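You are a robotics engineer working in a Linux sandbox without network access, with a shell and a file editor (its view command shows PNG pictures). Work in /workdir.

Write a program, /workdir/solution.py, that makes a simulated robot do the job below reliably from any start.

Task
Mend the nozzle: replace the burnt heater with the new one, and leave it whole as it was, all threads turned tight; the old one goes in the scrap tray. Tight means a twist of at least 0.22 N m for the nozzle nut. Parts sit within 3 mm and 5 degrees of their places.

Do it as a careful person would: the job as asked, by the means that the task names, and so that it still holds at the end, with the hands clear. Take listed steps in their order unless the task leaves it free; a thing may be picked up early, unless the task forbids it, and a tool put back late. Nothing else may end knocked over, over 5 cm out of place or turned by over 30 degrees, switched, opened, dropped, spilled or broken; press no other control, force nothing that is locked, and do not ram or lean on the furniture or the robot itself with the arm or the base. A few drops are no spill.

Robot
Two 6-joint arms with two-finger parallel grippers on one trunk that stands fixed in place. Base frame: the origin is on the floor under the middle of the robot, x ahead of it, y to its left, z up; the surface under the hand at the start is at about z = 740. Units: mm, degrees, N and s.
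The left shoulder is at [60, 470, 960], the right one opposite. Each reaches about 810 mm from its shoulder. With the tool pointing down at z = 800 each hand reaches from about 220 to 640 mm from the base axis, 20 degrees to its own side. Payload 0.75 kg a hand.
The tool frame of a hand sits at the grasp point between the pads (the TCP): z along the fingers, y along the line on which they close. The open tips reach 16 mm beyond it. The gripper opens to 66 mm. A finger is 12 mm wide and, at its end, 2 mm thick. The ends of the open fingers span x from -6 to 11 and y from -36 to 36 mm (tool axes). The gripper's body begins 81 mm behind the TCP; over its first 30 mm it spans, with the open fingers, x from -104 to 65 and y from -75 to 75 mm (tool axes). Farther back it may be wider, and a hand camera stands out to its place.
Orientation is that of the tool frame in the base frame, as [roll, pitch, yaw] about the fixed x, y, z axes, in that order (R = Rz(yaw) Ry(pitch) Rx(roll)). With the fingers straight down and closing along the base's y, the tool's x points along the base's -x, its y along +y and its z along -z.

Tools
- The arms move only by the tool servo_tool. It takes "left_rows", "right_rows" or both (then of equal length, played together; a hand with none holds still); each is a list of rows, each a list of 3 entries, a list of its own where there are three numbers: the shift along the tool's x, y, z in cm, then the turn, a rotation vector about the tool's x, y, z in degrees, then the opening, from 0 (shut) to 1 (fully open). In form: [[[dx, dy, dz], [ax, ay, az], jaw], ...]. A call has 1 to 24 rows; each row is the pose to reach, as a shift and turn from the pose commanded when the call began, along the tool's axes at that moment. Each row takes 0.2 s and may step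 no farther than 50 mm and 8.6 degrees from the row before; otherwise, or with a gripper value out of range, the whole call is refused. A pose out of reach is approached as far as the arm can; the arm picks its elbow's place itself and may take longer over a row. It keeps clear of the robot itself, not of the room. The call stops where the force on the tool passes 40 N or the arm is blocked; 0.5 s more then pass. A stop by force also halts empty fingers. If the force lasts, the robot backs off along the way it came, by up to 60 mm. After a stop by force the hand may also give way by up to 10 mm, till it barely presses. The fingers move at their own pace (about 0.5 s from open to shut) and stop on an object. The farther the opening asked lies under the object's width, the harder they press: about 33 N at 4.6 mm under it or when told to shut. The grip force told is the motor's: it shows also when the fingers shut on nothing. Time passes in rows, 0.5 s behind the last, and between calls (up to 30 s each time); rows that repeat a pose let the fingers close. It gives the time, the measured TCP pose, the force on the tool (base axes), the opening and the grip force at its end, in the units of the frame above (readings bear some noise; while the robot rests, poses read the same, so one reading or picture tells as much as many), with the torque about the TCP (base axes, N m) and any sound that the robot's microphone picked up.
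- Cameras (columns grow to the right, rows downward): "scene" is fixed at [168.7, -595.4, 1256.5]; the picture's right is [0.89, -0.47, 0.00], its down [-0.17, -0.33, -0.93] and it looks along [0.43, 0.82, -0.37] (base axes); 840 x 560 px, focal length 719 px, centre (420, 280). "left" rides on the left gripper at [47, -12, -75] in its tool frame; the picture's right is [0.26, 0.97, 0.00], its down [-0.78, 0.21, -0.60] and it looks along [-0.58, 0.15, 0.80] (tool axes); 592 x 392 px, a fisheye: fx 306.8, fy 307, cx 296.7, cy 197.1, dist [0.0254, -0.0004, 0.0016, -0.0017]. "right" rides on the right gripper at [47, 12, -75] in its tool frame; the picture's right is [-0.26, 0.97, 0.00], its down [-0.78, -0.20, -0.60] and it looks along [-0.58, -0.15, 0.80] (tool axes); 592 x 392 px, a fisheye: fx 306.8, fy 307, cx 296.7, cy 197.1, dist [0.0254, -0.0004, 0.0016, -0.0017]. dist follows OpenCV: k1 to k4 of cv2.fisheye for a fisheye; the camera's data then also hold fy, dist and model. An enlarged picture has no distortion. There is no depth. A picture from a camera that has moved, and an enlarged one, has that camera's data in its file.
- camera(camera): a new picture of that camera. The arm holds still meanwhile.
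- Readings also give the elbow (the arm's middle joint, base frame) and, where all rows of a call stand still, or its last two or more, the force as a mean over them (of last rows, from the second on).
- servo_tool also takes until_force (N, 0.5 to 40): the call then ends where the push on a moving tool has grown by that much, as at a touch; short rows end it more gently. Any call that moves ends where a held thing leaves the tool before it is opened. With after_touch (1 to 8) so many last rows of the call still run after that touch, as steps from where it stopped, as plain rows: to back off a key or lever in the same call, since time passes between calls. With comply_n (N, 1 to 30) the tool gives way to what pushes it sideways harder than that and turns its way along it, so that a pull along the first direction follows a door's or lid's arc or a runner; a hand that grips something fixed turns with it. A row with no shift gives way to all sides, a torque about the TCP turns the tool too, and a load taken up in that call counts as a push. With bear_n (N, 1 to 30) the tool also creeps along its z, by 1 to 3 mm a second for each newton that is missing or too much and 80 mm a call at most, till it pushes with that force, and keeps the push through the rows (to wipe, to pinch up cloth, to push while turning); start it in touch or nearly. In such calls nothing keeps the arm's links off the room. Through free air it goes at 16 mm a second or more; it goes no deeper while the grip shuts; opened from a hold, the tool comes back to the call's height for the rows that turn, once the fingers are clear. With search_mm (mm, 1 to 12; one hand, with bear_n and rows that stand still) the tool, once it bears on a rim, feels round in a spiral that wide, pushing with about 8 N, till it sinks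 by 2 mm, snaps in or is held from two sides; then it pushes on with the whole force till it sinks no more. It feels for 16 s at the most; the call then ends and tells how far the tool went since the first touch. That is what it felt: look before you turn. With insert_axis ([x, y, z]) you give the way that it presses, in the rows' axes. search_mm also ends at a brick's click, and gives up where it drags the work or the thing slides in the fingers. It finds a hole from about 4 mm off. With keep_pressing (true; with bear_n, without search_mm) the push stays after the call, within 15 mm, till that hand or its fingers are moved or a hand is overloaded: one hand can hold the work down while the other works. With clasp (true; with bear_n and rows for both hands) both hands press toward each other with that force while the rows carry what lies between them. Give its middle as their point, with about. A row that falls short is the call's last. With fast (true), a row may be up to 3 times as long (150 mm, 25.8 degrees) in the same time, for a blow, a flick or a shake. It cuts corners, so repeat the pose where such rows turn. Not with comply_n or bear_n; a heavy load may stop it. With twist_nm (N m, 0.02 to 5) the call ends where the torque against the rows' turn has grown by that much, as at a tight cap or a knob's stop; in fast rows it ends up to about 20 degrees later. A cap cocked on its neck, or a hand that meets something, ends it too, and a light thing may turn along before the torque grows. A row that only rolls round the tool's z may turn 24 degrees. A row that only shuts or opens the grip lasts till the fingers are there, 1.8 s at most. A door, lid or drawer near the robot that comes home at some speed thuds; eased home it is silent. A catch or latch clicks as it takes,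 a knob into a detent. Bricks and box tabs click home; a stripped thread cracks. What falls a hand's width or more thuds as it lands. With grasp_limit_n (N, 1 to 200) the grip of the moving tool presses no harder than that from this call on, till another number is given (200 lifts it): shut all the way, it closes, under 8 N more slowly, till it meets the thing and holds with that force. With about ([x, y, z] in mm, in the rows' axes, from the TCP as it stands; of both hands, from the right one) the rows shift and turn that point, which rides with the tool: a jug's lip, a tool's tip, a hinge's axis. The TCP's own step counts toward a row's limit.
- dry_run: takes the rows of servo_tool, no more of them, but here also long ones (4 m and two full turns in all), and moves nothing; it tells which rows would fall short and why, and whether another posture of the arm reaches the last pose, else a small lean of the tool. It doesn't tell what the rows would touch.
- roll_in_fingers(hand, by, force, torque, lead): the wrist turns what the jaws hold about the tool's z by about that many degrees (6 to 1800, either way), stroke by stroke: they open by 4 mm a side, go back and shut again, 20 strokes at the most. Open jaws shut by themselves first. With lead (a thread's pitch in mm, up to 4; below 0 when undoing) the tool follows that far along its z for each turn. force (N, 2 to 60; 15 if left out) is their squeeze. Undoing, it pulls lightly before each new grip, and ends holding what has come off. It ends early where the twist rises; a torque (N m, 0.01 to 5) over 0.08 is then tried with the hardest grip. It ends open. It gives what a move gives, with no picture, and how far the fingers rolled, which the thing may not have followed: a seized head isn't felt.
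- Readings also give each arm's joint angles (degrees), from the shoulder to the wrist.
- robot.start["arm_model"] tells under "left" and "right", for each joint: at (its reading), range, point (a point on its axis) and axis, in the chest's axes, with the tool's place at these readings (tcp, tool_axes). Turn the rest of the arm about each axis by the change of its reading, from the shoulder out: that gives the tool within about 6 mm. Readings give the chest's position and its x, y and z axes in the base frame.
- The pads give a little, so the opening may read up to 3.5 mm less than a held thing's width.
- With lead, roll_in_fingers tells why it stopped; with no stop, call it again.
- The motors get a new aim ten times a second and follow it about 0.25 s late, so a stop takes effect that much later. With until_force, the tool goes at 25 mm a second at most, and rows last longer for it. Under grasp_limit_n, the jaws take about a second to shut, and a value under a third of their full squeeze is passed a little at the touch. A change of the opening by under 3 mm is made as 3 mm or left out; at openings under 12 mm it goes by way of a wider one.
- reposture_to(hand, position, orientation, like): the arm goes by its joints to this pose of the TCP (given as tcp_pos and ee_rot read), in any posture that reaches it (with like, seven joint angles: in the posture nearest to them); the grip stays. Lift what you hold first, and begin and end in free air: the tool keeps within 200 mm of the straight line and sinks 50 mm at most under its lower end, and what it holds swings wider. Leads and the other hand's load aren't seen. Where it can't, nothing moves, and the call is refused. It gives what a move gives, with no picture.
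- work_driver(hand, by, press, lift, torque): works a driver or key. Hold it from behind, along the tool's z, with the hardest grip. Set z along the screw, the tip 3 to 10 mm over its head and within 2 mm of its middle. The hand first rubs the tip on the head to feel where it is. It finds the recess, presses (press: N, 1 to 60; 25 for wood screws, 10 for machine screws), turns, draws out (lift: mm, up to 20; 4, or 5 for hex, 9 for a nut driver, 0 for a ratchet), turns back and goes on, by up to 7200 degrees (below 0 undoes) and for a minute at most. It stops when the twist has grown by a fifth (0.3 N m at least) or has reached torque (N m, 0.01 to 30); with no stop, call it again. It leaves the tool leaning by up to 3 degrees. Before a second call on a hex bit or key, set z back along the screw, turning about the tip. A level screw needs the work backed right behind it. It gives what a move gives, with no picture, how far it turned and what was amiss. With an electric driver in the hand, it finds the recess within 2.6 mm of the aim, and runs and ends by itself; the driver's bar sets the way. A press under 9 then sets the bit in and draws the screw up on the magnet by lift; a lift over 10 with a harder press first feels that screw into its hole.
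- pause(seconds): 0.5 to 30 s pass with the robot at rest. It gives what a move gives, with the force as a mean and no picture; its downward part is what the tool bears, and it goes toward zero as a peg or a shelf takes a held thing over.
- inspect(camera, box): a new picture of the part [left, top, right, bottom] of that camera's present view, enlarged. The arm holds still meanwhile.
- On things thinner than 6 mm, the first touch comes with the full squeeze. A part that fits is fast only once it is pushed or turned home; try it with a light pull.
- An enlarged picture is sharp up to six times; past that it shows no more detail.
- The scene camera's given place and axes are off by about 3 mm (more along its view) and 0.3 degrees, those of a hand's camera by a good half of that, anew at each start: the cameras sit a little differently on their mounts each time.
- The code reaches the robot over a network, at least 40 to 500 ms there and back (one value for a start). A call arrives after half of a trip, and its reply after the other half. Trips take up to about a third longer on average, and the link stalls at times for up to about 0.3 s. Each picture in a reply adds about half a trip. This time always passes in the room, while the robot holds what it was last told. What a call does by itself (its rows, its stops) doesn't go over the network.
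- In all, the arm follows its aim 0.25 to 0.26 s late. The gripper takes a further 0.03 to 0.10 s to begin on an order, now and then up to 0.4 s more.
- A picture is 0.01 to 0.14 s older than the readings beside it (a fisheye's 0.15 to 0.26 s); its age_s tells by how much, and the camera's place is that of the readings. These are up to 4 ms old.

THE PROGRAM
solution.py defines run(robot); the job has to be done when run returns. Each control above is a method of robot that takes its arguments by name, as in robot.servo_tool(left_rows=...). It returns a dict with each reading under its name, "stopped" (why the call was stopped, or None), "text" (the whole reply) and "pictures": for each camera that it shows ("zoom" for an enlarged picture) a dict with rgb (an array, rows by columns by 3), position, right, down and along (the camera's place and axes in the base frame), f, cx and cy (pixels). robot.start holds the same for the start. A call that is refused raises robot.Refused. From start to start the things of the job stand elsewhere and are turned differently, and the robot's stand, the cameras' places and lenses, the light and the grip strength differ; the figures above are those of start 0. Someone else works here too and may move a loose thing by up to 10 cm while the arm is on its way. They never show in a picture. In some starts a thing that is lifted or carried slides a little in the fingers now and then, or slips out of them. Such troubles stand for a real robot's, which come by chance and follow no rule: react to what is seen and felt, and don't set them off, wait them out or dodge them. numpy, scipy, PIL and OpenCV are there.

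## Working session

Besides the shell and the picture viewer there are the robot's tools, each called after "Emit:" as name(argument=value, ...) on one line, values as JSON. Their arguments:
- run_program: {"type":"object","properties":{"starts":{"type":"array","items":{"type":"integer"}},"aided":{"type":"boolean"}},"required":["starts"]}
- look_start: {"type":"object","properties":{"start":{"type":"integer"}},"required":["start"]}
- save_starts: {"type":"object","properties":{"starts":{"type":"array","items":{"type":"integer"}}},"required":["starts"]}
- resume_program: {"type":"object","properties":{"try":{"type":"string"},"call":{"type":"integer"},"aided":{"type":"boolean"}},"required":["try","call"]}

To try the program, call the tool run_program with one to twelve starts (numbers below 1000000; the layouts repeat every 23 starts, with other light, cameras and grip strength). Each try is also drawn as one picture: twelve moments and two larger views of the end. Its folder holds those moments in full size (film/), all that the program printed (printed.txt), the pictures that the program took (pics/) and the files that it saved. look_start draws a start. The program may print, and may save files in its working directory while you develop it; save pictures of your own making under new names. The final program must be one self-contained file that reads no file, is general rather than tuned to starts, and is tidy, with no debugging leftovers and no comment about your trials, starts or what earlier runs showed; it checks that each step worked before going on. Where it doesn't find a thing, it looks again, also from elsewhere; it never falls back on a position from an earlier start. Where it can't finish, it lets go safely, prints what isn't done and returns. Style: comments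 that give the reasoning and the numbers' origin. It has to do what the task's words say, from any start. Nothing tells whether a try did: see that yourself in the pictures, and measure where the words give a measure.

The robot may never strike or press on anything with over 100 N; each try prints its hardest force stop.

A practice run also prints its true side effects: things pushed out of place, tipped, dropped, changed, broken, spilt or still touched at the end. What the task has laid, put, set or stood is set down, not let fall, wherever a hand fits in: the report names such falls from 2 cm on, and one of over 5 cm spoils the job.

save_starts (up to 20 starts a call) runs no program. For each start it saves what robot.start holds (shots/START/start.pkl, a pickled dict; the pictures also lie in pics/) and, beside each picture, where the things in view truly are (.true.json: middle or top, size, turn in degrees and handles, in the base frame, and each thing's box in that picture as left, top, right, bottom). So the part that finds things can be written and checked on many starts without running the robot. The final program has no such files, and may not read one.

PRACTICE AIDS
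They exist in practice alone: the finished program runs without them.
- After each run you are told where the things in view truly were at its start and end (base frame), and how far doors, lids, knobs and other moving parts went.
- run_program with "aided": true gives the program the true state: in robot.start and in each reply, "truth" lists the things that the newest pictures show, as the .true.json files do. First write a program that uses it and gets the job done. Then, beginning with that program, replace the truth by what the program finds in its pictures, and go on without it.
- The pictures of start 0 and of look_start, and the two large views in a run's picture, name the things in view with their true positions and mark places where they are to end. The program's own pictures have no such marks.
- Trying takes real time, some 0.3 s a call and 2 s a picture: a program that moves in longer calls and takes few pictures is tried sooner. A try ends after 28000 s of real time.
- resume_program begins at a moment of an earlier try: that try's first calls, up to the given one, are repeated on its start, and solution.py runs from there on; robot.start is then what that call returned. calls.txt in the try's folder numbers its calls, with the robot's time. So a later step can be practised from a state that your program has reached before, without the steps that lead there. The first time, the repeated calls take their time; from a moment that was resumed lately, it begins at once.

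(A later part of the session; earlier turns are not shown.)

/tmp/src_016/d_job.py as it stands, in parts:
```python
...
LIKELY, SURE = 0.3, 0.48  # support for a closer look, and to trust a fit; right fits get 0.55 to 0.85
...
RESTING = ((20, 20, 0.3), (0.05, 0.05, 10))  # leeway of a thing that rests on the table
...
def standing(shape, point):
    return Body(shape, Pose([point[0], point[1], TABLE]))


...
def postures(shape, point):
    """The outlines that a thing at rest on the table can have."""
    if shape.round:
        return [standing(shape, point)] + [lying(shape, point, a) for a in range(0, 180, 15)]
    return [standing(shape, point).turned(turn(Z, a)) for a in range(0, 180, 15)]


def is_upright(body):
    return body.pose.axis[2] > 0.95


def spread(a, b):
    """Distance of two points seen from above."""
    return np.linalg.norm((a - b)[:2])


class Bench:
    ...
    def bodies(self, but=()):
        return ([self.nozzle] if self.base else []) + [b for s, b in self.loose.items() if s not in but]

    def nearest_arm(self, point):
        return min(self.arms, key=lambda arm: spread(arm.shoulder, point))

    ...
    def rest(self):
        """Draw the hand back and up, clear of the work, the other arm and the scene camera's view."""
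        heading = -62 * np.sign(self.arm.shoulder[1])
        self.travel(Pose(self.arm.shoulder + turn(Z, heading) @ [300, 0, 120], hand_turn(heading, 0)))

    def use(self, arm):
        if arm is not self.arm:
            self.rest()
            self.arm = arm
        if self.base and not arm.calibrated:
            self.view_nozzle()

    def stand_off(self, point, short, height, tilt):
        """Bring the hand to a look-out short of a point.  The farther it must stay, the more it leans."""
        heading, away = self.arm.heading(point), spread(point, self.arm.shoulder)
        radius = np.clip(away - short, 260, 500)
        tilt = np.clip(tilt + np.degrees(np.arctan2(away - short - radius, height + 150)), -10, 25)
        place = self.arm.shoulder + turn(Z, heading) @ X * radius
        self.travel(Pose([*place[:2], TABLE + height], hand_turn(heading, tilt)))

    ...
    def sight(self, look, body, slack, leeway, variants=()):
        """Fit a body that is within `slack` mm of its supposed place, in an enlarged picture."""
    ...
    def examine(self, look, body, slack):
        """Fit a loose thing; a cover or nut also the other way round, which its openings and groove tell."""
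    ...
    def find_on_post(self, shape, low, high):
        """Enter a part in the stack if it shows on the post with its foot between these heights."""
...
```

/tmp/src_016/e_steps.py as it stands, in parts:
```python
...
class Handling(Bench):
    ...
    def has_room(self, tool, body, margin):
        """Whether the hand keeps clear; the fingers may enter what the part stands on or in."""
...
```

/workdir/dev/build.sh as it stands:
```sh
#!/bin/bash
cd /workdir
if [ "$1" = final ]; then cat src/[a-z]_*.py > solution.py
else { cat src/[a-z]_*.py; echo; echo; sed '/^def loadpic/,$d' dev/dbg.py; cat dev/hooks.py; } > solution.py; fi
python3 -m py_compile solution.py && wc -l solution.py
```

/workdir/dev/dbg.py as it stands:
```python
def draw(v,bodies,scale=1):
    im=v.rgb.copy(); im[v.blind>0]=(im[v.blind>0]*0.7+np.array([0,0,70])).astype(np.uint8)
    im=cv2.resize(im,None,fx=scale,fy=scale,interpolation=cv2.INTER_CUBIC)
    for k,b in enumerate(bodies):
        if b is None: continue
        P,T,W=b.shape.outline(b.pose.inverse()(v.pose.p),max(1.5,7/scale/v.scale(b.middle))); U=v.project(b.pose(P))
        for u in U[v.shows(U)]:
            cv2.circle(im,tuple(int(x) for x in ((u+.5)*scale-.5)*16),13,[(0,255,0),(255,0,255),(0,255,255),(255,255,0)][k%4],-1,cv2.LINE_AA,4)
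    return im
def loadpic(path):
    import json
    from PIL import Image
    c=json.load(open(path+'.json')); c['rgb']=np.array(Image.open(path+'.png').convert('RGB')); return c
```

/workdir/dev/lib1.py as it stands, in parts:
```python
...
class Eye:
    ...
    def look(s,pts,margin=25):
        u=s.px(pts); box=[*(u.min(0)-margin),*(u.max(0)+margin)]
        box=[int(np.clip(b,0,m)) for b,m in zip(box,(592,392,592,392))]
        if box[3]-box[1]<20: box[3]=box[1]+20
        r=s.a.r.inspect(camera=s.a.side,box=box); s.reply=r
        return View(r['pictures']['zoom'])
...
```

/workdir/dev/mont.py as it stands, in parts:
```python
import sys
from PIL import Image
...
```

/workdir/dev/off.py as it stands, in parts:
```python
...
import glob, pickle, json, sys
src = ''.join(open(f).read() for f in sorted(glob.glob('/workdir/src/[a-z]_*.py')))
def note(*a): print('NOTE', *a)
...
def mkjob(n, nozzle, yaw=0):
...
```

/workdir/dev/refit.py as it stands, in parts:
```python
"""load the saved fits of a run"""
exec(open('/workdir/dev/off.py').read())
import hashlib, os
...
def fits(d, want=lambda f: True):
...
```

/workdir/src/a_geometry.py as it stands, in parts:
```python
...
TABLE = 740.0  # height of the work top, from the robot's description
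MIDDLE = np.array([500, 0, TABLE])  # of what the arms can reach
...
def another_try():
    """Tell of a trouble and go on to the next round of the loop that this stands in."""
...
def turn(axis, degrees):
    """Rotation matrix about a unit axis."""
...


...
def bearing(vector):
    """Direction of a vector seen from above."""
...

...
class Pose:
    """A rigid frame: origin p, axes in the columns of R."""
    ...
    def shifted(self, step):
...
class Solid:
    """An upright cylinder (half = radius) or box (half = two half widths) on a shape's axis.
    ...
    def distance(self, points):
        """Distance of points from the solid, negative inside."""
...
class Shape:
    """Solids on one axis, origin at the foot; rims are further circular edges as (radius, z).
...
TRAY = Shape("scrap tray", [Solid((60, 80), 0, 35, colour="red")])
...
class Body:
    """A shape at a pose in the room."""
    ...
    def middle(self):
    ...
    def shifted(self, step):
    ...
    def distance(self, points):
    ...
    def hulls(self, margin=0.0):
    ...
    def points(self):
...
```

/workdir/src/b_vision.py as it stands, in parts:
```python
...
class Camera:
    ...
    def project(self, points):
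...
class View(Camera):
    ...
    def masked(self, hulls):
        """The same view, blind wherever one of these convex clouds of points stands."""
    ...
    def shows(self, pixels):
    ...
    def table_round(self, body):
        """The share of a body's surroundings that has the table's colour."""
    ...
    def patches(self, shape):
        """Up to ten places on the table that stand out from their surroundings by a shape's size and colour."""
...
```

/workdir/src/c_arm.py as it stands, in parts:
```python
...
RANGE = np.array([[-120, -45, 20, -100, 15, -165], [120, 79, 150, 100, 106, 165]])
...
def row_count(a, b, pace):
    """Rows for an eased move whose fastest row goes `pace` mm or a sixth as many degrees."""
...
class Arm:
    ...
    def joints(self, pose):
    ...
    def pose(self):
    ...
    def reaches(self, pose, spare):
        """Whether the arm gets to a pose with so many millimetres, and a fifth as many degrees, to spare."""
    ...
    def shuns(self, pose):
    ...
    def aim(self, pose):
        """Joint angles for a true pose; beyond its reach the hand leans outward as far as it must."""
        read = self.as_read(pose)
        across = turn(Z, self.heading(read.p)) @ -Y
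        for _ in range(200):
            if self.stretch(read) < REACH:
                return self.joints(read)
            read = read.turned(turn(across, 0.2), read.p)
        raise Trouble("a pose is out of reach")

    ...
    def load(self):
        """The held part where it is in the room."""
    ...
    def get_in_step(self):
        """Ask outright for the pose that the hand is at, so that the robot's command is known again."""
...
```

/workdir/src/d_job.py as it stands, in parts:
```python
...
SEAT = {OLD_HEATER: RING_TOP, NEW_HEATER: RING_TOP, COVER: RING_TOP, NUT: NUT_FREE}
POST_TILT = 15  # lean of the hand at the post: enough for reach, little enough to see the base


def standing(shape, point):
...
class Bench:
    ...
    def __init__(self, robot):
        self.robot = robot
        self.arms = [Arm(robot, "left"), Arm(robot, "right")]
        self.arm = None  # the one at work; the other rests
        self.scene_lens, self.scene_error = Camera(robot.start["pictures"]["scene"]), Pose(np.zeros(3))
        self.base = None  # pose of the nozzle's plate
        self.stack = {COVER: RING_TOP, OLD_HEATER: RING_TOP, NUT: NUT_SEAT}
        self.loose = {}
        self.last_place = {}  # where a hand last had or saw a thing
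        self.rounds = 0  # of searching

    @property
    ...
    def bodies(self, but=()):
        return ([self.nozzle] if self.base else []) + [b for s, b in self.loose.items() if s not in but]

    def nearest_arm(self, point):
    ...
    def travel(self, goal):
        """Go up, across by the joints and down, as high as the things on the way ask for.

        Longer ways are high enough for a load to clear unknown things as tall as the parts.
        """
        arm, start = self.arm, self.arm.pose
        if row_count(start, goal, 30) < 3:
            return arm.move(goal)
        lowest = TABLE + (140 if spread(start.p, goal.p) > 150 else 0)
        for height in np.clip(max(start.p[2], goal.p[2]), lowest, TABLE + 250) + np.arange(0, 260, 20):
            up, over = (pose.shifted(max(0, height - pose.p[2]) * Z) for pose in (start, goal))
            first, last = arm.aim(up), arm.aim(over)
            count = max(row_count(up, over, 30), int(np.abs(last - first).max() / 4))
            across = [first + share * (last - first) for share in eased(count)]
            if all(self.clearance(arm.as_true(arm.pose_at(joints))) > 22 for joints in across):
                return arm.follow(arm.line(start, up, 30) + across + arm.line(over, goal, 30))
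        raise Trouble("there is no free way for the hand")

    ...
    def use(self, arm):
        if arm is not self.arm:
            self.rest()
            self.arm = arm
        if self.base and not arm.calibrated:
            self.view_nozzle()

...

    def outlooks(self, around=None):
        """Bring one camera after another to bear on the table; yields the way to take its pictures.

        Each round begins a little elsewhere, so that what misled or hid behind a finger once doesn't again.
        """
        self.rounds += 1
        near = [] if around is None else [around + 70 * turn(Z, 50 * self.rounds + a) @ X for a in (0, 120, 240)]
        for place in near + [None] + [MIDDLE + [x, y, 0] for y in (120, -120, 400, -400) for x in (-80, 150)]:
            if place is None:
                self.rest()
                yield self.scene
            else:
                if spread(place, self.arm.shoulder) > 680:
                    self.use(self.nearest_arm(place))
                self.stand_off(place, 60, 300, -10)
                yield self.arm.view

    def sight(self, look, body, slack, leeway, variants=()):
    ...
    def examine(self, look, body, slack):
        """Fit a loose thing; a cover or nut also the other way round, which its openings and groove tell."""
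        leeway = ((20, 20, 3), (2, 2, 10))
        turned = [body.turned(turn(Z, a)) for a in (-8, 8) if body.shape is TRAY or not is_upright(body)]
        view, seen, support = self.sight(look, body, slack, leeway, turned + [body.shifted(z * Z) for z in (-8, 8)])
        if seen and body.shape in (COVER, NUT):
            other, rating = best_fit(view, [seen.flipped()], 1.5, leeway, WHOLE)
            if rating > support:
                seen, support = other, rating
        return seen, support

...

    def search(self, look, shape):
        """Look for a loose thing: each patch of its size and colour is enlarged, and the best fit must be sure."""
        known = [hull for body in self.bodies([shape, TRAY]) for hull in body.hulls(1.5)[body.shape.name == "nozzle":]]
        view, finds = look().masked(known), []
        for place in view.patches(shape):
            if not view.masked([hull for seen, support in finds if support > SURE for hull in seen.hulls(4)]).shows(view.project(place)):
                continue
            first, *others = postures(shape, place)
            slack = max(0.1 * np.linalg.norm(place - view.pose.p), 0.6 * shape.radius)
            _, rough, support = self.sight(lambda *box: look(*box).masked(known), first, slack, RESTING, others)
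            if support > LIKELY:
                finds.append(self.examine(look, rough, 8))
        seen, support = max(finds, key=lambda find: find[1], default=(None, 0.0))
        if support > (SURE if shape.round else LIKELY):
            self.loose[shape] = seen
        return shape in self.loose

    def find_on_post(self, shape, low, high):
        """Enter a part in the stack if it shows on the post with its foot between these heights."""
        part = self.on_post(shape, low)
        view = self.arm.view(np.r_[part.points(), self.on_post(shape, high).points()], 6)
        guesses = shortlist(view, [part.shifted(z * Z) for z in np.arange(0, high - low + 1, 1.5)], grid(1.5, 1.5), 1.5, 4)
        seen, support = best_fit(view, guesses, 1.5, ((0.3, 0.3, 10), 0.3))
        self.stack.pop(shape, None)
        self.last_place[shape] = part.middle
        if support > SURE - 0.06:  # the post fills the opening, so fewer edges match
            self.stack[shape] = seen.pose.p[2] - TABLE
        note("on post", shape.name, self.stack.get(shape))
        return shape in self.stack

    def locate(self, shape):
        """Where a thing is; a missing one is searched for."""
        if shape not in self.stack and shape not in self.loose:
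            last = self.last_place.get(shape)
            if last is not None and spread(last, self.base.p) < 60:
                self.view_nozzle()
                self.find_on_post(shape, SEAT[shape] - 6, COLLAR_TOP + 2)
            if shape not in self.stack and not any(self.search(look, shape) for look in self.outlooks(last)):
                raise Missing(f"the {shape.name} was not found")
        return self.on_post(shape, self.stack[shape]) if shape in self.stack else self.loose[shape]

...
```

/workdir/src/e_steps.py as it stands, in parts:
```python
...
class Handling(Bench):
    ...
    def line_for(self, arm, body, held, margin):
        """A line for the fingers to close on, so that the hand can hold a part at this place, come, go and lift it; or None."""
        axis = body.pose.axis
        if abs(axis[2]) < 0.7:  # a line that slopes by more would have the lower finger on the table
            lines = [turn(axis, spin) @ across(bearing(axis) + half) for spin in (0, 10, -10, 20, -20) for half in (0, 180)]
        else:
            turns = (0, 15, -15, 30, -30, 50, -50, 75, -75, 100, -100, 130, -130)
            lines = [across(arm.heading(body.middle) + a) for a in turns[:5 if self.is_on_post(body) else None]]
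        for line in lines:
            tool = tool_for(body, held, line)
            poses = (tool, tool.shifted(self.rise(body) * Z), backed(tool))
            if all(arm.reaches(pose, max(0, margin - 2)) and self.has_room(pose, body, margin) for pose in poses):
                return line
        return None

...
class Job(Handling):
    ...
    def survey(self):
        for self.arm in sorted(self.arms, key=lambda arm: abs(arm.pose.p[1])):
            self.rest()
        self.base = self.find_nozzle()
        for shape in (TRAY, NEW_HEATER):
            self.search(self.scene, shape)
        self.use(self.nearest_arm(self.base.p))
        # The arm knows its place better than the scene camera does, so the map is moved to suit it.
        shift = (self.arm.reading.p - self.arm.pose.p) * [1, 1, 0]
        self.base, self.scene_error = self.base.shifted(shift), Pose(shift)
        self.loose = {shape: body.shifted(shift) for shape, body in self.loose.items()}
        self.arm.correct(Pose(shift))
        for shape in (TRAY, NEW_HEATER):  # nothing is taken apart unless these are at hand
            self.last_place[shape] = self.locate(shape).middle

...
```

```bash
cd /workdir; python3 - <<'EOF'
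import pickle, numpy as np
s=pickle.load(open('shots/7/start.pkl','rb'))
print(s.keys())
m=s['arm_model']['right']
for k,v in m.items(): print(k,v)
print(s['right_joint angles'])
EOF
python3 - <<'EOF'
exec(open('/workdir/dev/off.py').read())
job = mkjob(7, (490,-150)); arm = job.arms[1]
print(arm.joints(arm.reading))
D = pickle.load(open('/workdir/runs/017_start7/dry.pkl','rb'))
print(collections.Counter(__import__('re').sub(r'[\d.]+','N',t)[:150] for _,_,t in D).most_common(8))
A=np.array([np.array(l.split()[4:10],float) for d in glob.glob('/workdir/runs/01[456]*/lag.txt') if 'start7' not in d for l in open(d)])
print(A.min(0),A.max(0))
EOF
sed -n 240,250p runs/016_start7/log.txt | cut -c1-220;  sed -n 274,287p runs/016_start7/log.txt | cut -c1-220; grep -c "short by" runs/01[45]*/log.txt
```

```text
dict_keys(['stopped', 'text', 'clock', 'left_tcp_pos', 'left_ee_rot', 'left_ft_force', 'left_torque', 'left_opening', 'left_gripper_force', 'left_joint angles', 'left_elbow', 'right_tcp_pos', 'right_ee_rot', 'right_ft_force', 'right_torque', 'right_opening', 'right_gripper_force', 'right_joint angles', 'right_elbow', 'chest position', 'chest axes', 'pictures', 'arm_model'])
at [38.22, -2.25, 0.0, 84.36, -0.06, 98.4, 38.16]
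range [[-175.0, 175.0], [-104.0, 70.0], [0.0, 0.0], [2.0, 178.0], [-175.0, 175.0], [-105.0, 126.0], [-175.0, 175.0]]
point [[60.0, -470.0, -48.0], [60.0, -470.0, 0.0], [60.0, -470.0, 0.0], [97.5, -440.5, 302.1], [253.1, -317.9, 329.6], [330.9, -256.6, 343.3], [330.3, -257.3, 238.5]]
axis [[0.0, 0.0, 1.0], [-0.6187, 0.7856, 0.0], [0.0, 0.0, 0.0], [-0.6187, 0.7856, 0.0], [0.7782, 0.6129, 0.1372], [-0.6186, 0.7857, -0.001], [-0.0064, -0.0064, -1.0]]
slides [False, False, False, False, False, False, False]
tcp [329.7, -257.9, 143.5]
tool_axes [[-1.0, -0.0002, 0.0056], [-0.0002, 1.0, -0.0063], [-0.0056, -0.0064, -1.0]]
[38.2, -2.3, 0.0, 84.4, -0.1, 98.4, 38.2]
[38.29  8.95 73.11 -0.13 98.42 38.27]
[('every row is in reach', 163), ("right hand would fall short: row N (row N: the arm would meet the robot's body; short by N mm and N degrees; no clear posture reaches the last pose fr", 89), ('right hand would fall short: row N, N (row N: joint N at its end (N is at the shoulder); short by N mm and N degrees; no clear posture reaches the las', 6), ('right hand would fall short: row N, N (row N: joint N at its end (N is at the shoulder); short by N mm and N degrees; another posture of the arm reach', 1), ("right hand would fall short: row N, N (row N: the arm would meet the robot's body; short by N mm and N degrees; no clear posture reaches the last pose", 1)]
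[ -68.66   -4.76   26.66  -75.67   14.07 -150.99] [ 67.84  76.45 131.87  97.26 115.03 150.55]
[567s #237]   follow settle<take 26 at [274.37 -56.2  815.35] miss [ -41.63  -70.09 -108.57] way [-1  1  1 -1 -1  1] lag [ -6.22   8.21  11.72  -2.92 -12.92   5.64]
[575s #239] TEXT ["right hand out of reach, approached as far as the arm can: row 5 (row 5: the arm would meet the robot's body; short by 4.0 mm and 0.0 degrees)"]
[575s #239]   follow settle<take 29 at [278.36 -59.92 814.55] miss [ -42.91  -70.19 -114.81] way [-1  1  1 -1 -1  1] lag [ -6.14   9.    11.75  -3.25 -13.68   5.53]
[576s #240] NOTE TROUBLE the fingers closed to 0 mm and missed the cover tube
[581s #243] TEXT ['right hand out of reach, approached as far as the arm can: row 2 (row 2: the arm is stretched; short by 47.0 mm and 2.0 degrees)']
[581s #243]   follow let_go<recover 7 at [228.06  23.6  985.05] miss [13.32 24.88 13.6 ] way [ 1 -1 -1 -1 -1  1] lag [  3.12 -16.85  22.97   4.37 -18.13  21.16]
[583s #245] TEXT ['right hand out of reach, approached as far as the arm can: row 1 (row 1: joint 5 at its end (1 is at the shoulder); short by 5.0 mm and 3.0 degrees)']
[591s #247]   follow stand_off<outlooks 51 at [159.21  -6.94 965.55] miss [-44.27 -44.39  74.45] way [-1 -1  1  1 -1 -1] lag [-13.44 -10.15  -3.46  19.76  13.24 -56.13]
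[591s #249] fit f080 sight<search cover tube 0.18 [192.27  22.48 759.11] axis [ 0.78 57.29] share 0.71
[591s #250] fit f081 sight<search cover tube 0.29 [233.54 -45.79 759.08] axis [ 0.7  57.29] share 0.72
[591s #251] fit f082 sight<search cover tube 0.28 [ 454.3  -257.44  760.56] axis [57.29  0.88] share 0.50
[673s #281]   follow stand_off<spots 17 at [ 278.12 -110.08 1016.55] miss [ 78.95 -35.41  23.45] way [-1  1 -1  1  1 -1] lag [-14.28  26.89 -49.61  19.9   29.58 -59.05]
[673s #282] NOTE bring cover tube right tilt 42.00 from [ 297.04 -110.72  758.1 ] [-0.36  0.93  0.01] to [ 398.32 -334.68  773.5 ] [0. 0. 1.]
[680s #284] TEXT ['right hand out of reach, approached as far as the arm can: row 4 (row 4: joint 5 at its end (1 is at the shoulder); short by 3.0 mm and 3.0 degrees)']
[680s #284]   follow take<bring 39 at [245.71 -52.42 965.15] miss [  10.62  -13.54 -150.62] way [ 1  1 -1  1 -1  1] lag [  0.4    6.97  15.73   0.96 -25.14 -15.29]
[680s #285] fit f100 sight<examine cover tube 0.69 [ 297.98 -148.14  760.77] axis [-19.31  53.94] share 0.60
[680s #285] fit f101 examine<confirm cover tube 0.53 [275.43 -84.61 761.64] axis [ 19.14 -54.  ] share 0.65
[683s #286] TEXT ['right hand out of reach, approached as far as the arm can: row 1 (row 1: joint 5 at its end (1 is at the shoulder); short by 38.0 mm and 3.0 degrees)']
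[683s #286]   follow take<bring 15 at [245.81 -53.63 963.55] miss [  -6.67  -21.64 -160.32] way [-1  1  1 -1 -1 -1] lag [ -0.52   4.06  24.09   1.89 -29.55 -12.63]
[683s #287] fit f102 sight<examine cover tube 0.18 [ 299.03 -155.29  751.96] axis [-18.72  54.08] share 0.36
[683s #287] fit f103 examine<confirm cover tube 0.30 [ 280.91 -109.28  742.57] axis [ 17.82 -53.96] share 0.54
[683s #287] NOTE TROUBLE the cover tube is not where it was
[686s #288] TEXT ['right hand out of reach, approached as far as the arm can: row 1 (row 1: joint 5 at its end (1 is at the shoulder); short by 43.0 mm and 7.0 degrees)']
[696s #290]   follow stand_off<outlooks 58 at [ 143.4  -123.58  924.05] miss [-41.3  -76.89 115.95] way [-1 -1  1  1 -1 -1] lag [-24.71 -18.18  -5.62  23.45  15.75 -68.44]
[696s #292] fit f104 sight<search cover tube 0.21 [ 337.84 -693.26  759.15] axis [56.89  6.78] share 1.00
runs/014_start1/log.txt:0
runs/014_start10/log.txt:0
runs/014_start13/log.txt:0
runs/014_start14/log.txt:0
runs/014_start17/log.txt:0
runs/014_start3/log.txt:0
runs/014_start7/log.txt:0
runs/014_start8/log.txt:0
runs/015_start1/log.txt:0
runs/015_start10/log.txt:0
runs/015_start11/log.txt:0
runs/015_start4/log.txt:0
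runs/015_start6/log.txt:0
runs/015_start7/log.txt:0
runs/015_start8/log.txt:0
runs/015_start9/log.txt:0
```

```bash
cd /workdir; cat > /tmp/ed.py <<'EOF'
def sub(path, old, new, count=1):
    s = open(path).read()
    assert s.count(old) >= 1, (path, old)
    assert count != 1 or s.count(old) == 1, (path, old, s.count(old))
    open(path, 'w').write(s.replace(old, new))
A, B, C, D, E = ['/workdir/src/' + n for n in ('a_geometry.py', 'b_vision.py', 'c_arm.py', 'd_job.py', 'e_steps.py')]
EOF
python3 - <<'EOF'
exec(open('/tmp/ed.py').read())
sub(C, """        \"\"\"Joint angles for a true pose; beyond its reach the hand leans outward as far as it must.\"\"\"""",
"""        \"\"\"Joint angles for a true pose, short of their stops; beyond its reach the hand leans outward.\"\"\"""")
sub(C, """                return self.joints(read)
""", """                return np.clip(self.joints(read), RANGE[0] - 8, RANGE[1] + 8)
""")
sub(D, """POST_TILT = 15  # lean of the hand at the post: enough for reach, little enough to see the base
""", """POST_TILT = 15  # lean of the hand at the post: enough for reach, little enough to see the base
DECK = Body(Shape("deck", [Solid((200, 600), 0, 98)]), Pose([-17, 0, TABLE]))  # the robot's own, in front of its trunk
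""")
sub(D, """        self.rounds = 0  # of searching
""", """        self.looks = 0  # from above, counted to vary them
""")
sub(D, """        return ([self.nozzle] if self.base else []) + [b for s, b in self.loose.items() if s not in but]
""", """        known = [DECK, *self.loose.values()] + ([self.nozzle] if self.base else [])
        return [body for body in known if body.shape not in but]
""")
sub(D, """        arm, start = self.arm, self.arm.pose
        if row_count(start, goal, 30) < 3:
""", """        if not self.arm.in_step:
            self.arm.get_in_step()
        arm, start = self.arm, self.arm.pose
        if row_count(start, goal, 30) < 3:
""")
sub(D, """            self.rest()
            self.arm = arm
""", """            self.rest()
            self.arm, arm.in_step = arm, False  # a stop of one arm resets the command of both
""")
sub(D, """    def outlooks(self, around=None):
        \"\"\"Bring one camera after another to bear on the table; yields the way to take its pictures.

        Each round begins a little elsewhere, so that what misled or hid behind a finger once doesn't again.
        \"\"\"
        self.rounds += 1
        near = [] if around is None else [around + 70 * turn(Z, 50 * self.rounds + a) @ X for a in (0, 120, 240)]
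        for place in near + [None] + [MIDDLE + [x, y, 0] for y in (120, -120, 400, -400) for x in (-80, 150)]:
            if place is None:
                self.rest()
                yield self.scene
            else:
                if spread(place, self.arm.shoulder) > 680:
                    self.use(self.nearest_arm(place))
                self.stand_off(place, 60, 300, -10)
                yield self.arm.view
""", """    def look_down(self, place, aside):
        \"\"\"Bring a hand's camera over a place, each time to another side of it.

        So what misled or hid behind a finger once doesn't again.
        \"\"\"
        self.looks += 1
        if spread(place, self.arm.shoulder) > 680:
            self.use(self.nearest_arm(place))
        self.stand_off(place + aside * turn(Z, 137 * self.looks) @ X, 60, 300, -10)

    def outlooks(self, around=None):
        \"\"\"Bring one camera after another to bear on the table; yields the way to take its pictures.\"\"\"
        near = [] if around is None else [around] * 3
        for place in near + [None] + [MIDDLE + [x, y, 0] for y in (120, -120, 400, -400) for x in (-130, 130)]:
            with another_try():
                if place is None:
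                    self.rest()
                else:
                    self.look_down(place, 70)
                yield self.scene if place is None else self.arm.view
""")
sub(D, """        leeway = ((20, 20, 3), (2, 2, 10))
        turned = [body.turned(turn(Z, a)) for a in (-8, 8) if body.shape is TRAY or not is_upright(body)]
        view, seen""", """        leeway = ((20, 20, 3), (2, 2, 10))
        turned = [body.turned(turn(Z, a)) for a in (-8, 8) if body.shape is TRAY or not is_upright(body)]
        if body.shape is TRAY:  # its inner edges would pass for the outer ones at a wrong distance
            return self.sight(look, standing(TRAY, body.middle).turned(turn(Z, bearing(body.pose.R @ X))), slack, RESTING, turned)[1:]
        view, seen""")
s = open(D).read()
a, b = s.index('    def search(self, look, shape):'), s.index('    def find_on_post(')
s = s[:a] + '''    def holds_up(self, seen, support):
        """Whether a fit is good and could be true: not inside another thing, and on the table or the nozzle's plate."""
        if not seen or not seen.shape.round:
            return support > LIKELY
        return (support > SURE and -14 < seen.points()[:, 2].min() - TABLE < 24
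                and all(other.distance(seen.middle[None])[0] > 10 for other in self.bodies([seen.shape, TRAY])))

    def search(self, look, shape):
        """Fits of a loose thing, the best first; each patch of its size and colour is enlarged.

        A lying part shows little more than two straight edges, as print does too, so it needs table round it.
        """
        known = [hull for body in self.bodies([shape, TRAY, DECK.shape])
                 for hull in body.hulls(1.5)[body.shape.name == "nozzle":]]  # a part may rest on the plate
        view, finds = look().masked(known), []
        for place in view.patches(shape):
            if not view.masked([hull for seen, _ in finds for hull in seen.hulls(4)]).shows(view.project(place)):
                continue
            first, *others = postures(shape, place)
            slack = max(0.1 * np.linalg.norm(place - view.pose.p), 0.6 * shape.radius)
            _, rough, support = self.sight(lambda *box: look(*box).masked(known), first, slack, RESTING, others)
            if support > LIKELY and (is_upright(rough) or view.table_round(rough) > 0.45):
                seen, support = self.examine(look, rough, 8)
                if self.holds_up(seen, support):
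                    finds.append((seen, support))
        return [seen for seen, _ in sorted(finds, key=lambda find: -find[1])]

    def find(self, look, shape):
        """Enter a loose thing if a camera shows it; one that lies has to bear a second look from above."""
        for seen in self.search(look, shape):
            if not is_upright(seen):
                self.look_down(seen.middle, 25)
                seen, support = self.examine(self.arm.view, seen, 30)
                if not self.holds_up(seen, support):
                    continue
            self.loose[shape] = seen
            return True
        return False

''' + s[b:]
open(D, 'w').write(s)
sub(D, "not any(self.search(look, shape) for look in self.outlooks(last))", "not any(self.find(look, shape) for look in self.outlooks(last))")
sub(E, """            self.search(self.scene, shape)
""", """            self.loose.update({shape: seen for seen in self.search(self.scene, shape)[:1] if is_upright(seen)})
""")
sub(E, """            if all(arm.reaches(pose, max(0, margin - 2)) and self.has_room(pose, body, margin) for pose in poses):
""", """            if all(arm.reaches(pose, max(0, margin - 2)) and self.has_room(pose, body, margin) for pose in poses) and not arm.shuns(tool):
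""")
EOF
```

```text
(no output)
```

```bash
cd /workdir; python3 - <<'EOF'
exec(open('/tmp/ed.py').read())
sub(D, """        leeway = ((20, 20, 3), (2, 2, 10))
        turned = [body.turned(turn(Z, a)) for a in (-8, 8) if body.shape is TRAY or not is_upright(body)]
        if body.shape is TRAY:  # its inner edges would pass for the outer ones at a wrong distance
            return self.sight(look, standing(TRAY, body.middle).turned(turn(Z, bearing(body.pose.R @ X))), slack, RESTING, turned)[1:]
        view, seen, support = self.sight(look, body, slack, leeway, turned + [body.shifted(z * Z) for z in (-8, 8)])
""", """        turned = [body.turned(turn(Z, a)) for a in (-8, 8)]
        if body.shape is TRAY:  # held to the table: its inner edges would pass for the outer ones from farther off
            return self.sight(look, body, slack, RESTING, turned)[1:]
        leeway, variants = ((20, 20, 3), (2, 2, 10)), [body.shifted(z * Z) for z in (-8, 8)]
        view, seen, support = self.sight(look, body, slack, leeway, variants + ([] if is_upright(body) else turned))
""")
EOF
cat > /tmp/t18.py <<'EOF'
exec(open('/workdir/dev/refit.py').read())
job = mkjob(0, (490, 200)); job.loose = {}
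for d in sys.argv[1:]:
    body = None
    for p, f, view, shape in fits(d, lambda f: f['shape'] == 'scrap tray'):
        old = Body(TRAY, Pose(*f['result'][:2]))
        if f['who'] == 'sight<search':
            if f['result'][2] > .4: body = old
            continue
        body, s = job.examine(lambda *a: view, body, 8 if view.focal[0] > 1500 and np.linalg.norm(view.pose.p - body.middle) > 500 else 25)
        print(p[5:], 'old', old.pose.p, '%.2f' % f['result'][2], 'new', body.pose.p, '%.2f' % s, 'yaw %.1f' % bearing(body.pose.R @ X))
EOF
python3 /tmp/t18.py runs/016_start{12,16,18,11} runs/015_start{1,10}
```

```text
016_start12/f003.pkl old [567.5  -91.81 721.3 ] 0.60 new [558.36 -48.77 739.07] 0.49 yaw -180.0
016_start12/f033.pkl old [557.2  -41.25 706.4 ] 0.68 new [556.94 -42.33 737.47] 0.63 yaw 179.8
016_start12/f035.pkl old [574.85 -48.47 708.59] 0.60 new [561.19 -41.27 736.22] 0.63 yaw 179.9
016_start16/f003.pkl old [576.68 -63.62 718.28] 0.68 new [554.16 -19.56 739.27] 0.38 yaw -0.1
016_start16/f060.pkl old [565.63 -21.35 717.21] 0.64 new [576.18 -35.51 739.84] 0.59 yaw -0.7
016_start16/f062.pkl old [580.11 -39.35 731.74] 0.64 new [577.31 -32.28 742.57] 0.52 yaw 2.5
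016_start18/f003.pkl old [582.71 -25.34 727.47] 0.71 new [565.75 -37.09 734.4 ] 0.65 yaw -179.4
016_start18/f036.pkl old [564.78 -38.97 742.63] 0.71 new [562.16 -40.37 738.08] 0.68 yaw 179.8
016_start18/f038.pkl old [566.6  -44.83 734.76] 0.68 new [566.94 -44.98 735.86] 0.61 yaw 179.5
016_start11/f003.pkl old [ 560.79 -186.57  730.1 ] 0.48 new [ 559.37 -159.99  739.88] 0.48 yaw -0.2
016_start11/f036.pkl old [ 558.46 -141.37  739.49] 0.78 new [ 554.11 -143.97  742.12] 0.71 yaw 0.7
016_start11/f038.pkl old [ 555.97 -143.71  740.81] 0.73 new [ 556.35 -142.42  739.62] 0.74 yaw 0.2
015_start1/f003.pkl old [ 562.56 -106.6   718.89] 0.65 new [ 552.46 -151.45  741.86] 0.56 yaw 0.0
015_start1/f037.pkl old [ 553.7  -126.41  711.43] 0.65 new [ 556.49 -142.73  740.76] 0.74 yaw -0.2
015_start1/f039.pkl old [ 561.08 -139.31  702.38] 0.68 new [ 557.1  -141.92  739.85] 0.78 yaw 0.5
015_start10/f003.pkl old [613.09 -89.33 738.03] 0.58 new [613.03 -89.47 738.11] 0.56 yaw -0.5
015_start10/f037.pkl old [612.49 -86.5  738.37] 0.77 new [612.56 -84.72 737.54] 0.77 yaw 0.2
015_start10/f039.pkl old [611.95 -86.76 739.23] 0.73 new [613.4  -84.99 737.56] 0.68 yaw -0.1
```

```bash
cd /workdir; python3 dev/mont.py 3 560 runs/016_start16/f002.jpg runs/016_start16/f060.jpg runs/016_start16/f062.jpg runs/016_start12/f002.jpg runs/016_start12/f033.jpg runs/016_start12/f035.jpg
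```

```text
(no output)
```

View /tmp/m.png

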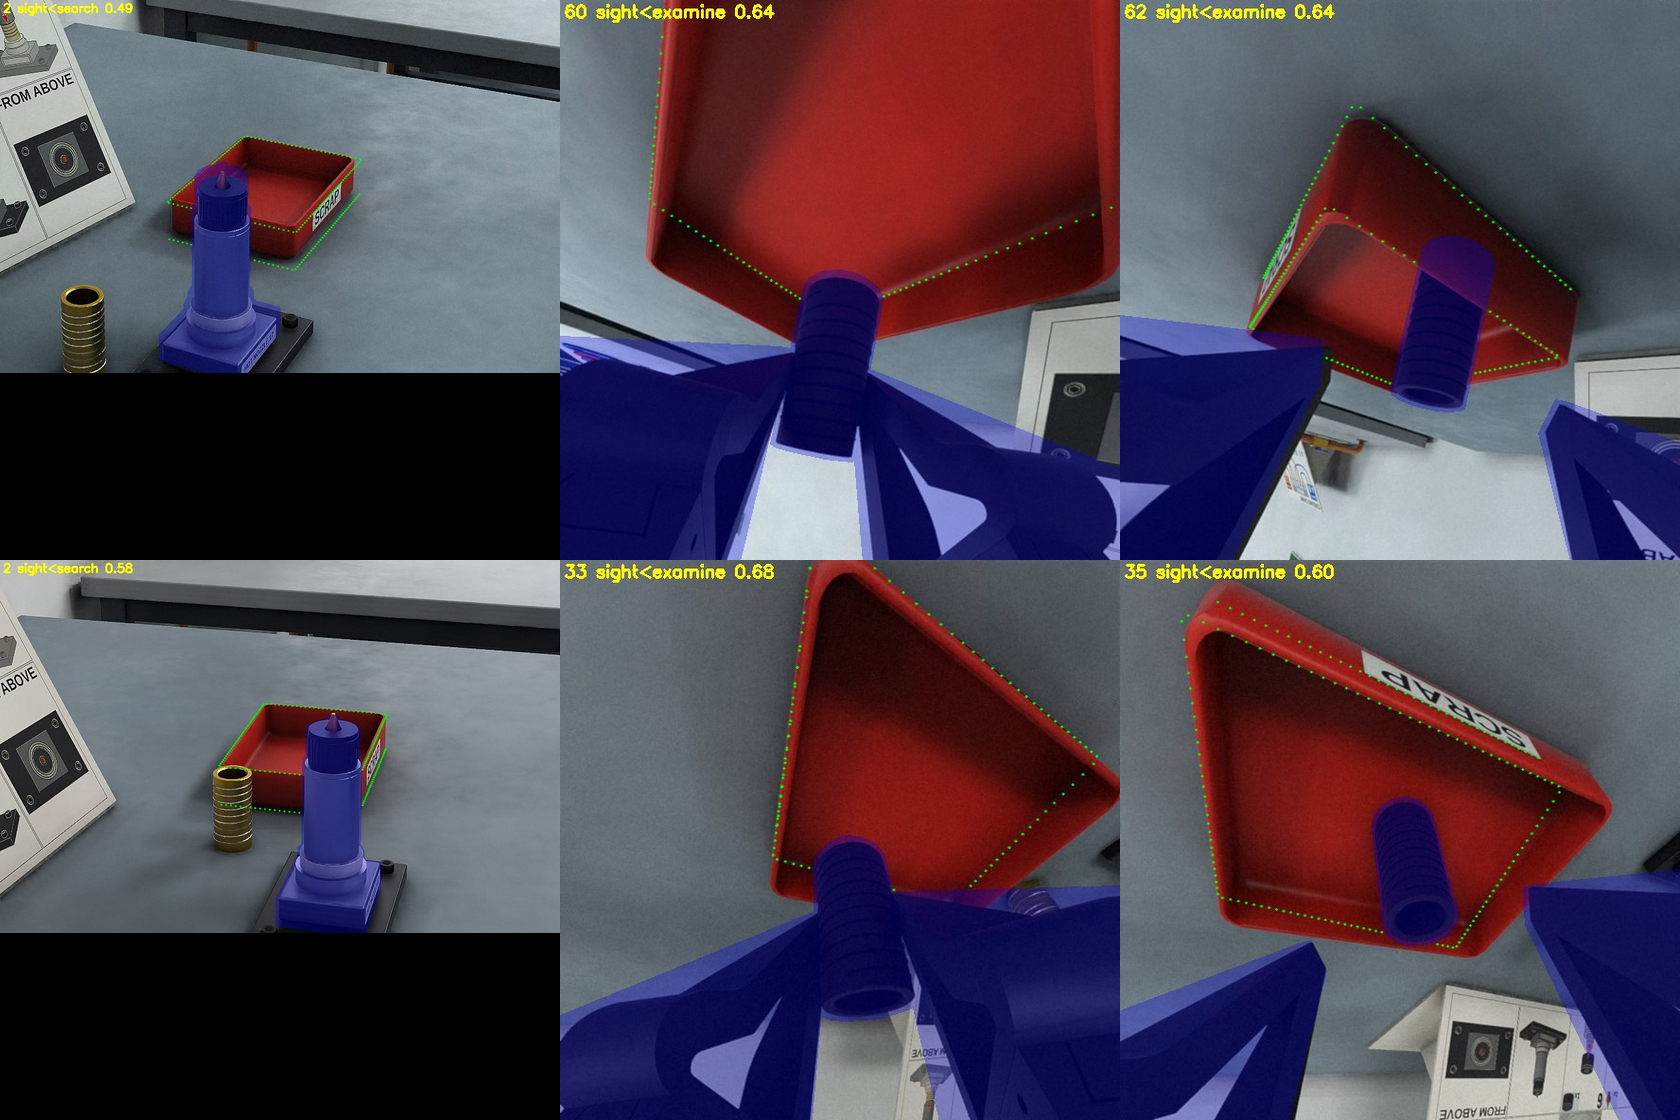

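```bash
cd /workdir; dev/build.sh && cat dev/e9.py >> solution.py && python3 -m py_compile solution.py
```

```text
1704 solution.py
```

Emit:
run_program(starts=[0,2,7,14], aided=true)

```text
start 0: the program ran to its end; ended at 487 s after 263 calls; force stops 0; side effects: hn cover was dropped, not set down; hn nut was dropped, not set down; picture: runs/019_start0/film.png
truly, at the start (base frame, mm): insulating ring middle [490.0, 200.0, 787.0], turned -90.0 degrees; new heater middle [617.0, 241.0, 771.0], turned 145.0 degrees; cover tube middle [490.0, 200.0, 825.0], turned -90.0 degrees; copper tip middle [490.0, 200.0, 877.0], turned -90.0 degrees; nozzle nut middle [490.0, 200.0, 872.0], turned -90.0 degrees; scrap top [560.0, -40.0, 744.0], turned -90.0 degrees; geared core middle [360.0, 580.0, 780.0], turned -81.0 degrees; scrap tray middle [560.0, -40.0, 757.0], turned -90.0 degrees; tip holder middle [570.0, 570.0, 751.0], turned -90.0 degrees
truly, at the end (base frame, mm): insulating ring middle [490.0, 200.0, 787.0], turned -90.0 degrees; new heater middle [615.0, 241.0, 771.0], turned 157.0 degrees; cover tube middle [438.0, 357.0, 773.0], turned 123.0 degrees; copper tip middle [490.0, 200.0, 877.0], turned -90.0 degrees; nozzle nut middle [389.0, 199.0, 753.0], turned 6.0 degrees; burnt heater middle [490.0, 200.0, 823.0], turned -90.0 degrees; scrap top [574.0, -66.0, 744.0], turned -88.0 degrees
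Trying again, since the nozzle nut lies another way round.

start 2: the program ran to its end; ended at 1067 s after 490 calls; force stops 0; side effects: hn cover was dropped, not set down; hn heater was dropped, not set down; hn nut was dropped, not set down; picture: runs/019_start2/film.png
truly, at the start (base frame, mm): insulating ring middle [490.0, -100.0, 787.0], turned -90.0 degrees; new heater middle [553.0, 41.0, 771.0], turned 146.0 degrees; cover tube middle [490.0, -100.0, 825.0], turned -90.0 degrees; copper tip middle [490.0, -100.0, 877.0], turned -90.0 degrees; nozzle nut middle [490.0, -100.0, 872.0], turned -90.0 degrees; scrap top [560.0, -340.0, 744.0], turned -90.0 degrees; geared core middle [360.0, 280.0, 780.0], turned -81.0 degrees
truly, at the end (base frame, mm): insulating ring middle [490.0, -100.0, 787.0], turned -91.0 degrees; new heater middle [379.0, -189.0, 771.0], turned 102.0 degrees; cover tube middle [398.0, -325.0, 773.0], turned -152.0 degrees; copper tip middle [490.0, -100.0, 877.0], turned -90.0 degrees; nozzle nut middle [343.0, -180.0, 753.0], turned -108.0 degrees; burnt heater middle [490.0, -100.0, 823.0], turned -91.0 degrees; scrap top [560.0, -340.0, 744.0], turned -90.0 degrees; geared core middle [360.0, 280.0, 780.0], turned -81.0 degrees

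start 7: the program ran to its end; ended at 1162 s after 580 calls; force stops 0; side effects: hn heater was dropped, not set down; hn cover was dropped, not set down; hn nut was dropped, not set down; picture: runs/019_start7/film.png
truly, at the start (base frame, mm): insulating ring middle [490.0, -150.0, 787.0], turned -90.0 degrees; new heater middle [529.0, 98.0, 771.0], turned 47.0 degrees; cover tube middle [490.0, -150.0, 825.0], turned -90.0 degrees; copper tip middle [490.0, -150.0, 877.0], turned -90.0 degrees; nozzle nut middle [490.0, -150.0, 872.0], turned -90.0 degrees; scrap top [560.0, -390.0, 744.0], turned -90.0 degrees; geared core middle [360.0, 230.0, 780.0], turned -81.0 degrees; scrap tray middle [560.0, -390.0, 757.0], turned -90.0 degrees
truly, at the end (base frame, mm): insulating ring middle [490.0, -150.0, 787.0], turned -90.0 degrees; new heater middle [375.0, -243.0, 771.0], turned -10.0 degrees; cover tube middle [550.0, -350.0, 777.0], turned -107.0 degrees; copper tip middle [490.0, -150.0, 877.0], turned -91.0 degrees; nozzle nut middle [369.0, -109.0, 753.0], turned -166.0 degrees; burnt heater middle [489.0, -150.0, 823.0], turned -90.0 degrees; scrap top [573.0, -390.0, 744.0], turned -92.0 degrees; geared core middle [360.0, 230.0, 780.0], turned -81.0 degrees
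Trying again, since the fingers are 26 mm apart and don't hold the new heater.
Trying again, since the new heater is not where it was.

start 14: the program ran to its end; ended at 960 s after 519 calls; force stops 0; side effects: hn nut was dropped, not set down; hn cover was dropped, not set down; hn heater was dropped, not set down; picture: runs/019_start14/film.png
truly, at the start (base frame, mm): insulating ring middle [490.0, 100.0, 787.0], turned -90.0 degrees; new heater middle [322.0, 102.0, 771.0], turned -42.0 degrees; cover tube middle [490.0, 100.0, 825.0], turned -90.0 degrees; copper tip middle [490.0, 100.0, 877.0], turned -90.0 degrees; nozzle nut middle [490.0, 100.0, 872.0], turned -90.0 degrees; scrap top [560.0, -140.0, 744.0], turned -90.0 degrees; geared core middle [360.0, 480.0, 780.0], turned -81.0 degrees
truly, at the end (base frame, mm): insulating ring middle [490.0, 100.0, 787.0], turned -90.0 degrees; new heater middle [418.0, 325.0, 755.0], turned 131.0 degrees; cover tube middle [383.0, 219.0, 773.0], turned 3.0 degrees; copper tip middle [490.0, 100.0, 877.0], turned -90.0 degrees; nozzle nut middle [714.0, 165.0, 753.0], turned -145.0 degrees; burnt heater middle [490.0, 100.0, 823.0], turned -89.0 degrees; scrap top [560.0, -140.0, 744.0], turned -90.0 degrees; geared core middle [360.0, 480.0, 780.0], turned -81.0 degrees
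Trying again, since the new heater is not where it was.
Trying again, since the nozzle nut is out of reach.
Trying again, since the nozzle nut is out of reach.
Trying again, since the nozzle nut is out of reach.
Trying again, since the nozzle nut is out of reach.
Trying again, since the nozzle nut is out of reach.
Trying again, since the nozzle nut is out of reach.
Trying again, since the nozzle nut is out of reach.
Trying again, since the nozzle nut is out of reach.
Trying again, since the nozzle nut is out of reach.
Trying again, since the nozzle nut is out of reach.
Trying again, since the nozzle nut is out of reach.
Trying again, since the nozzle nut is out of reach.
Trying again, since the nozzle nut is out of reach.
Trying again, since the nozzle nut is out of reach.
```

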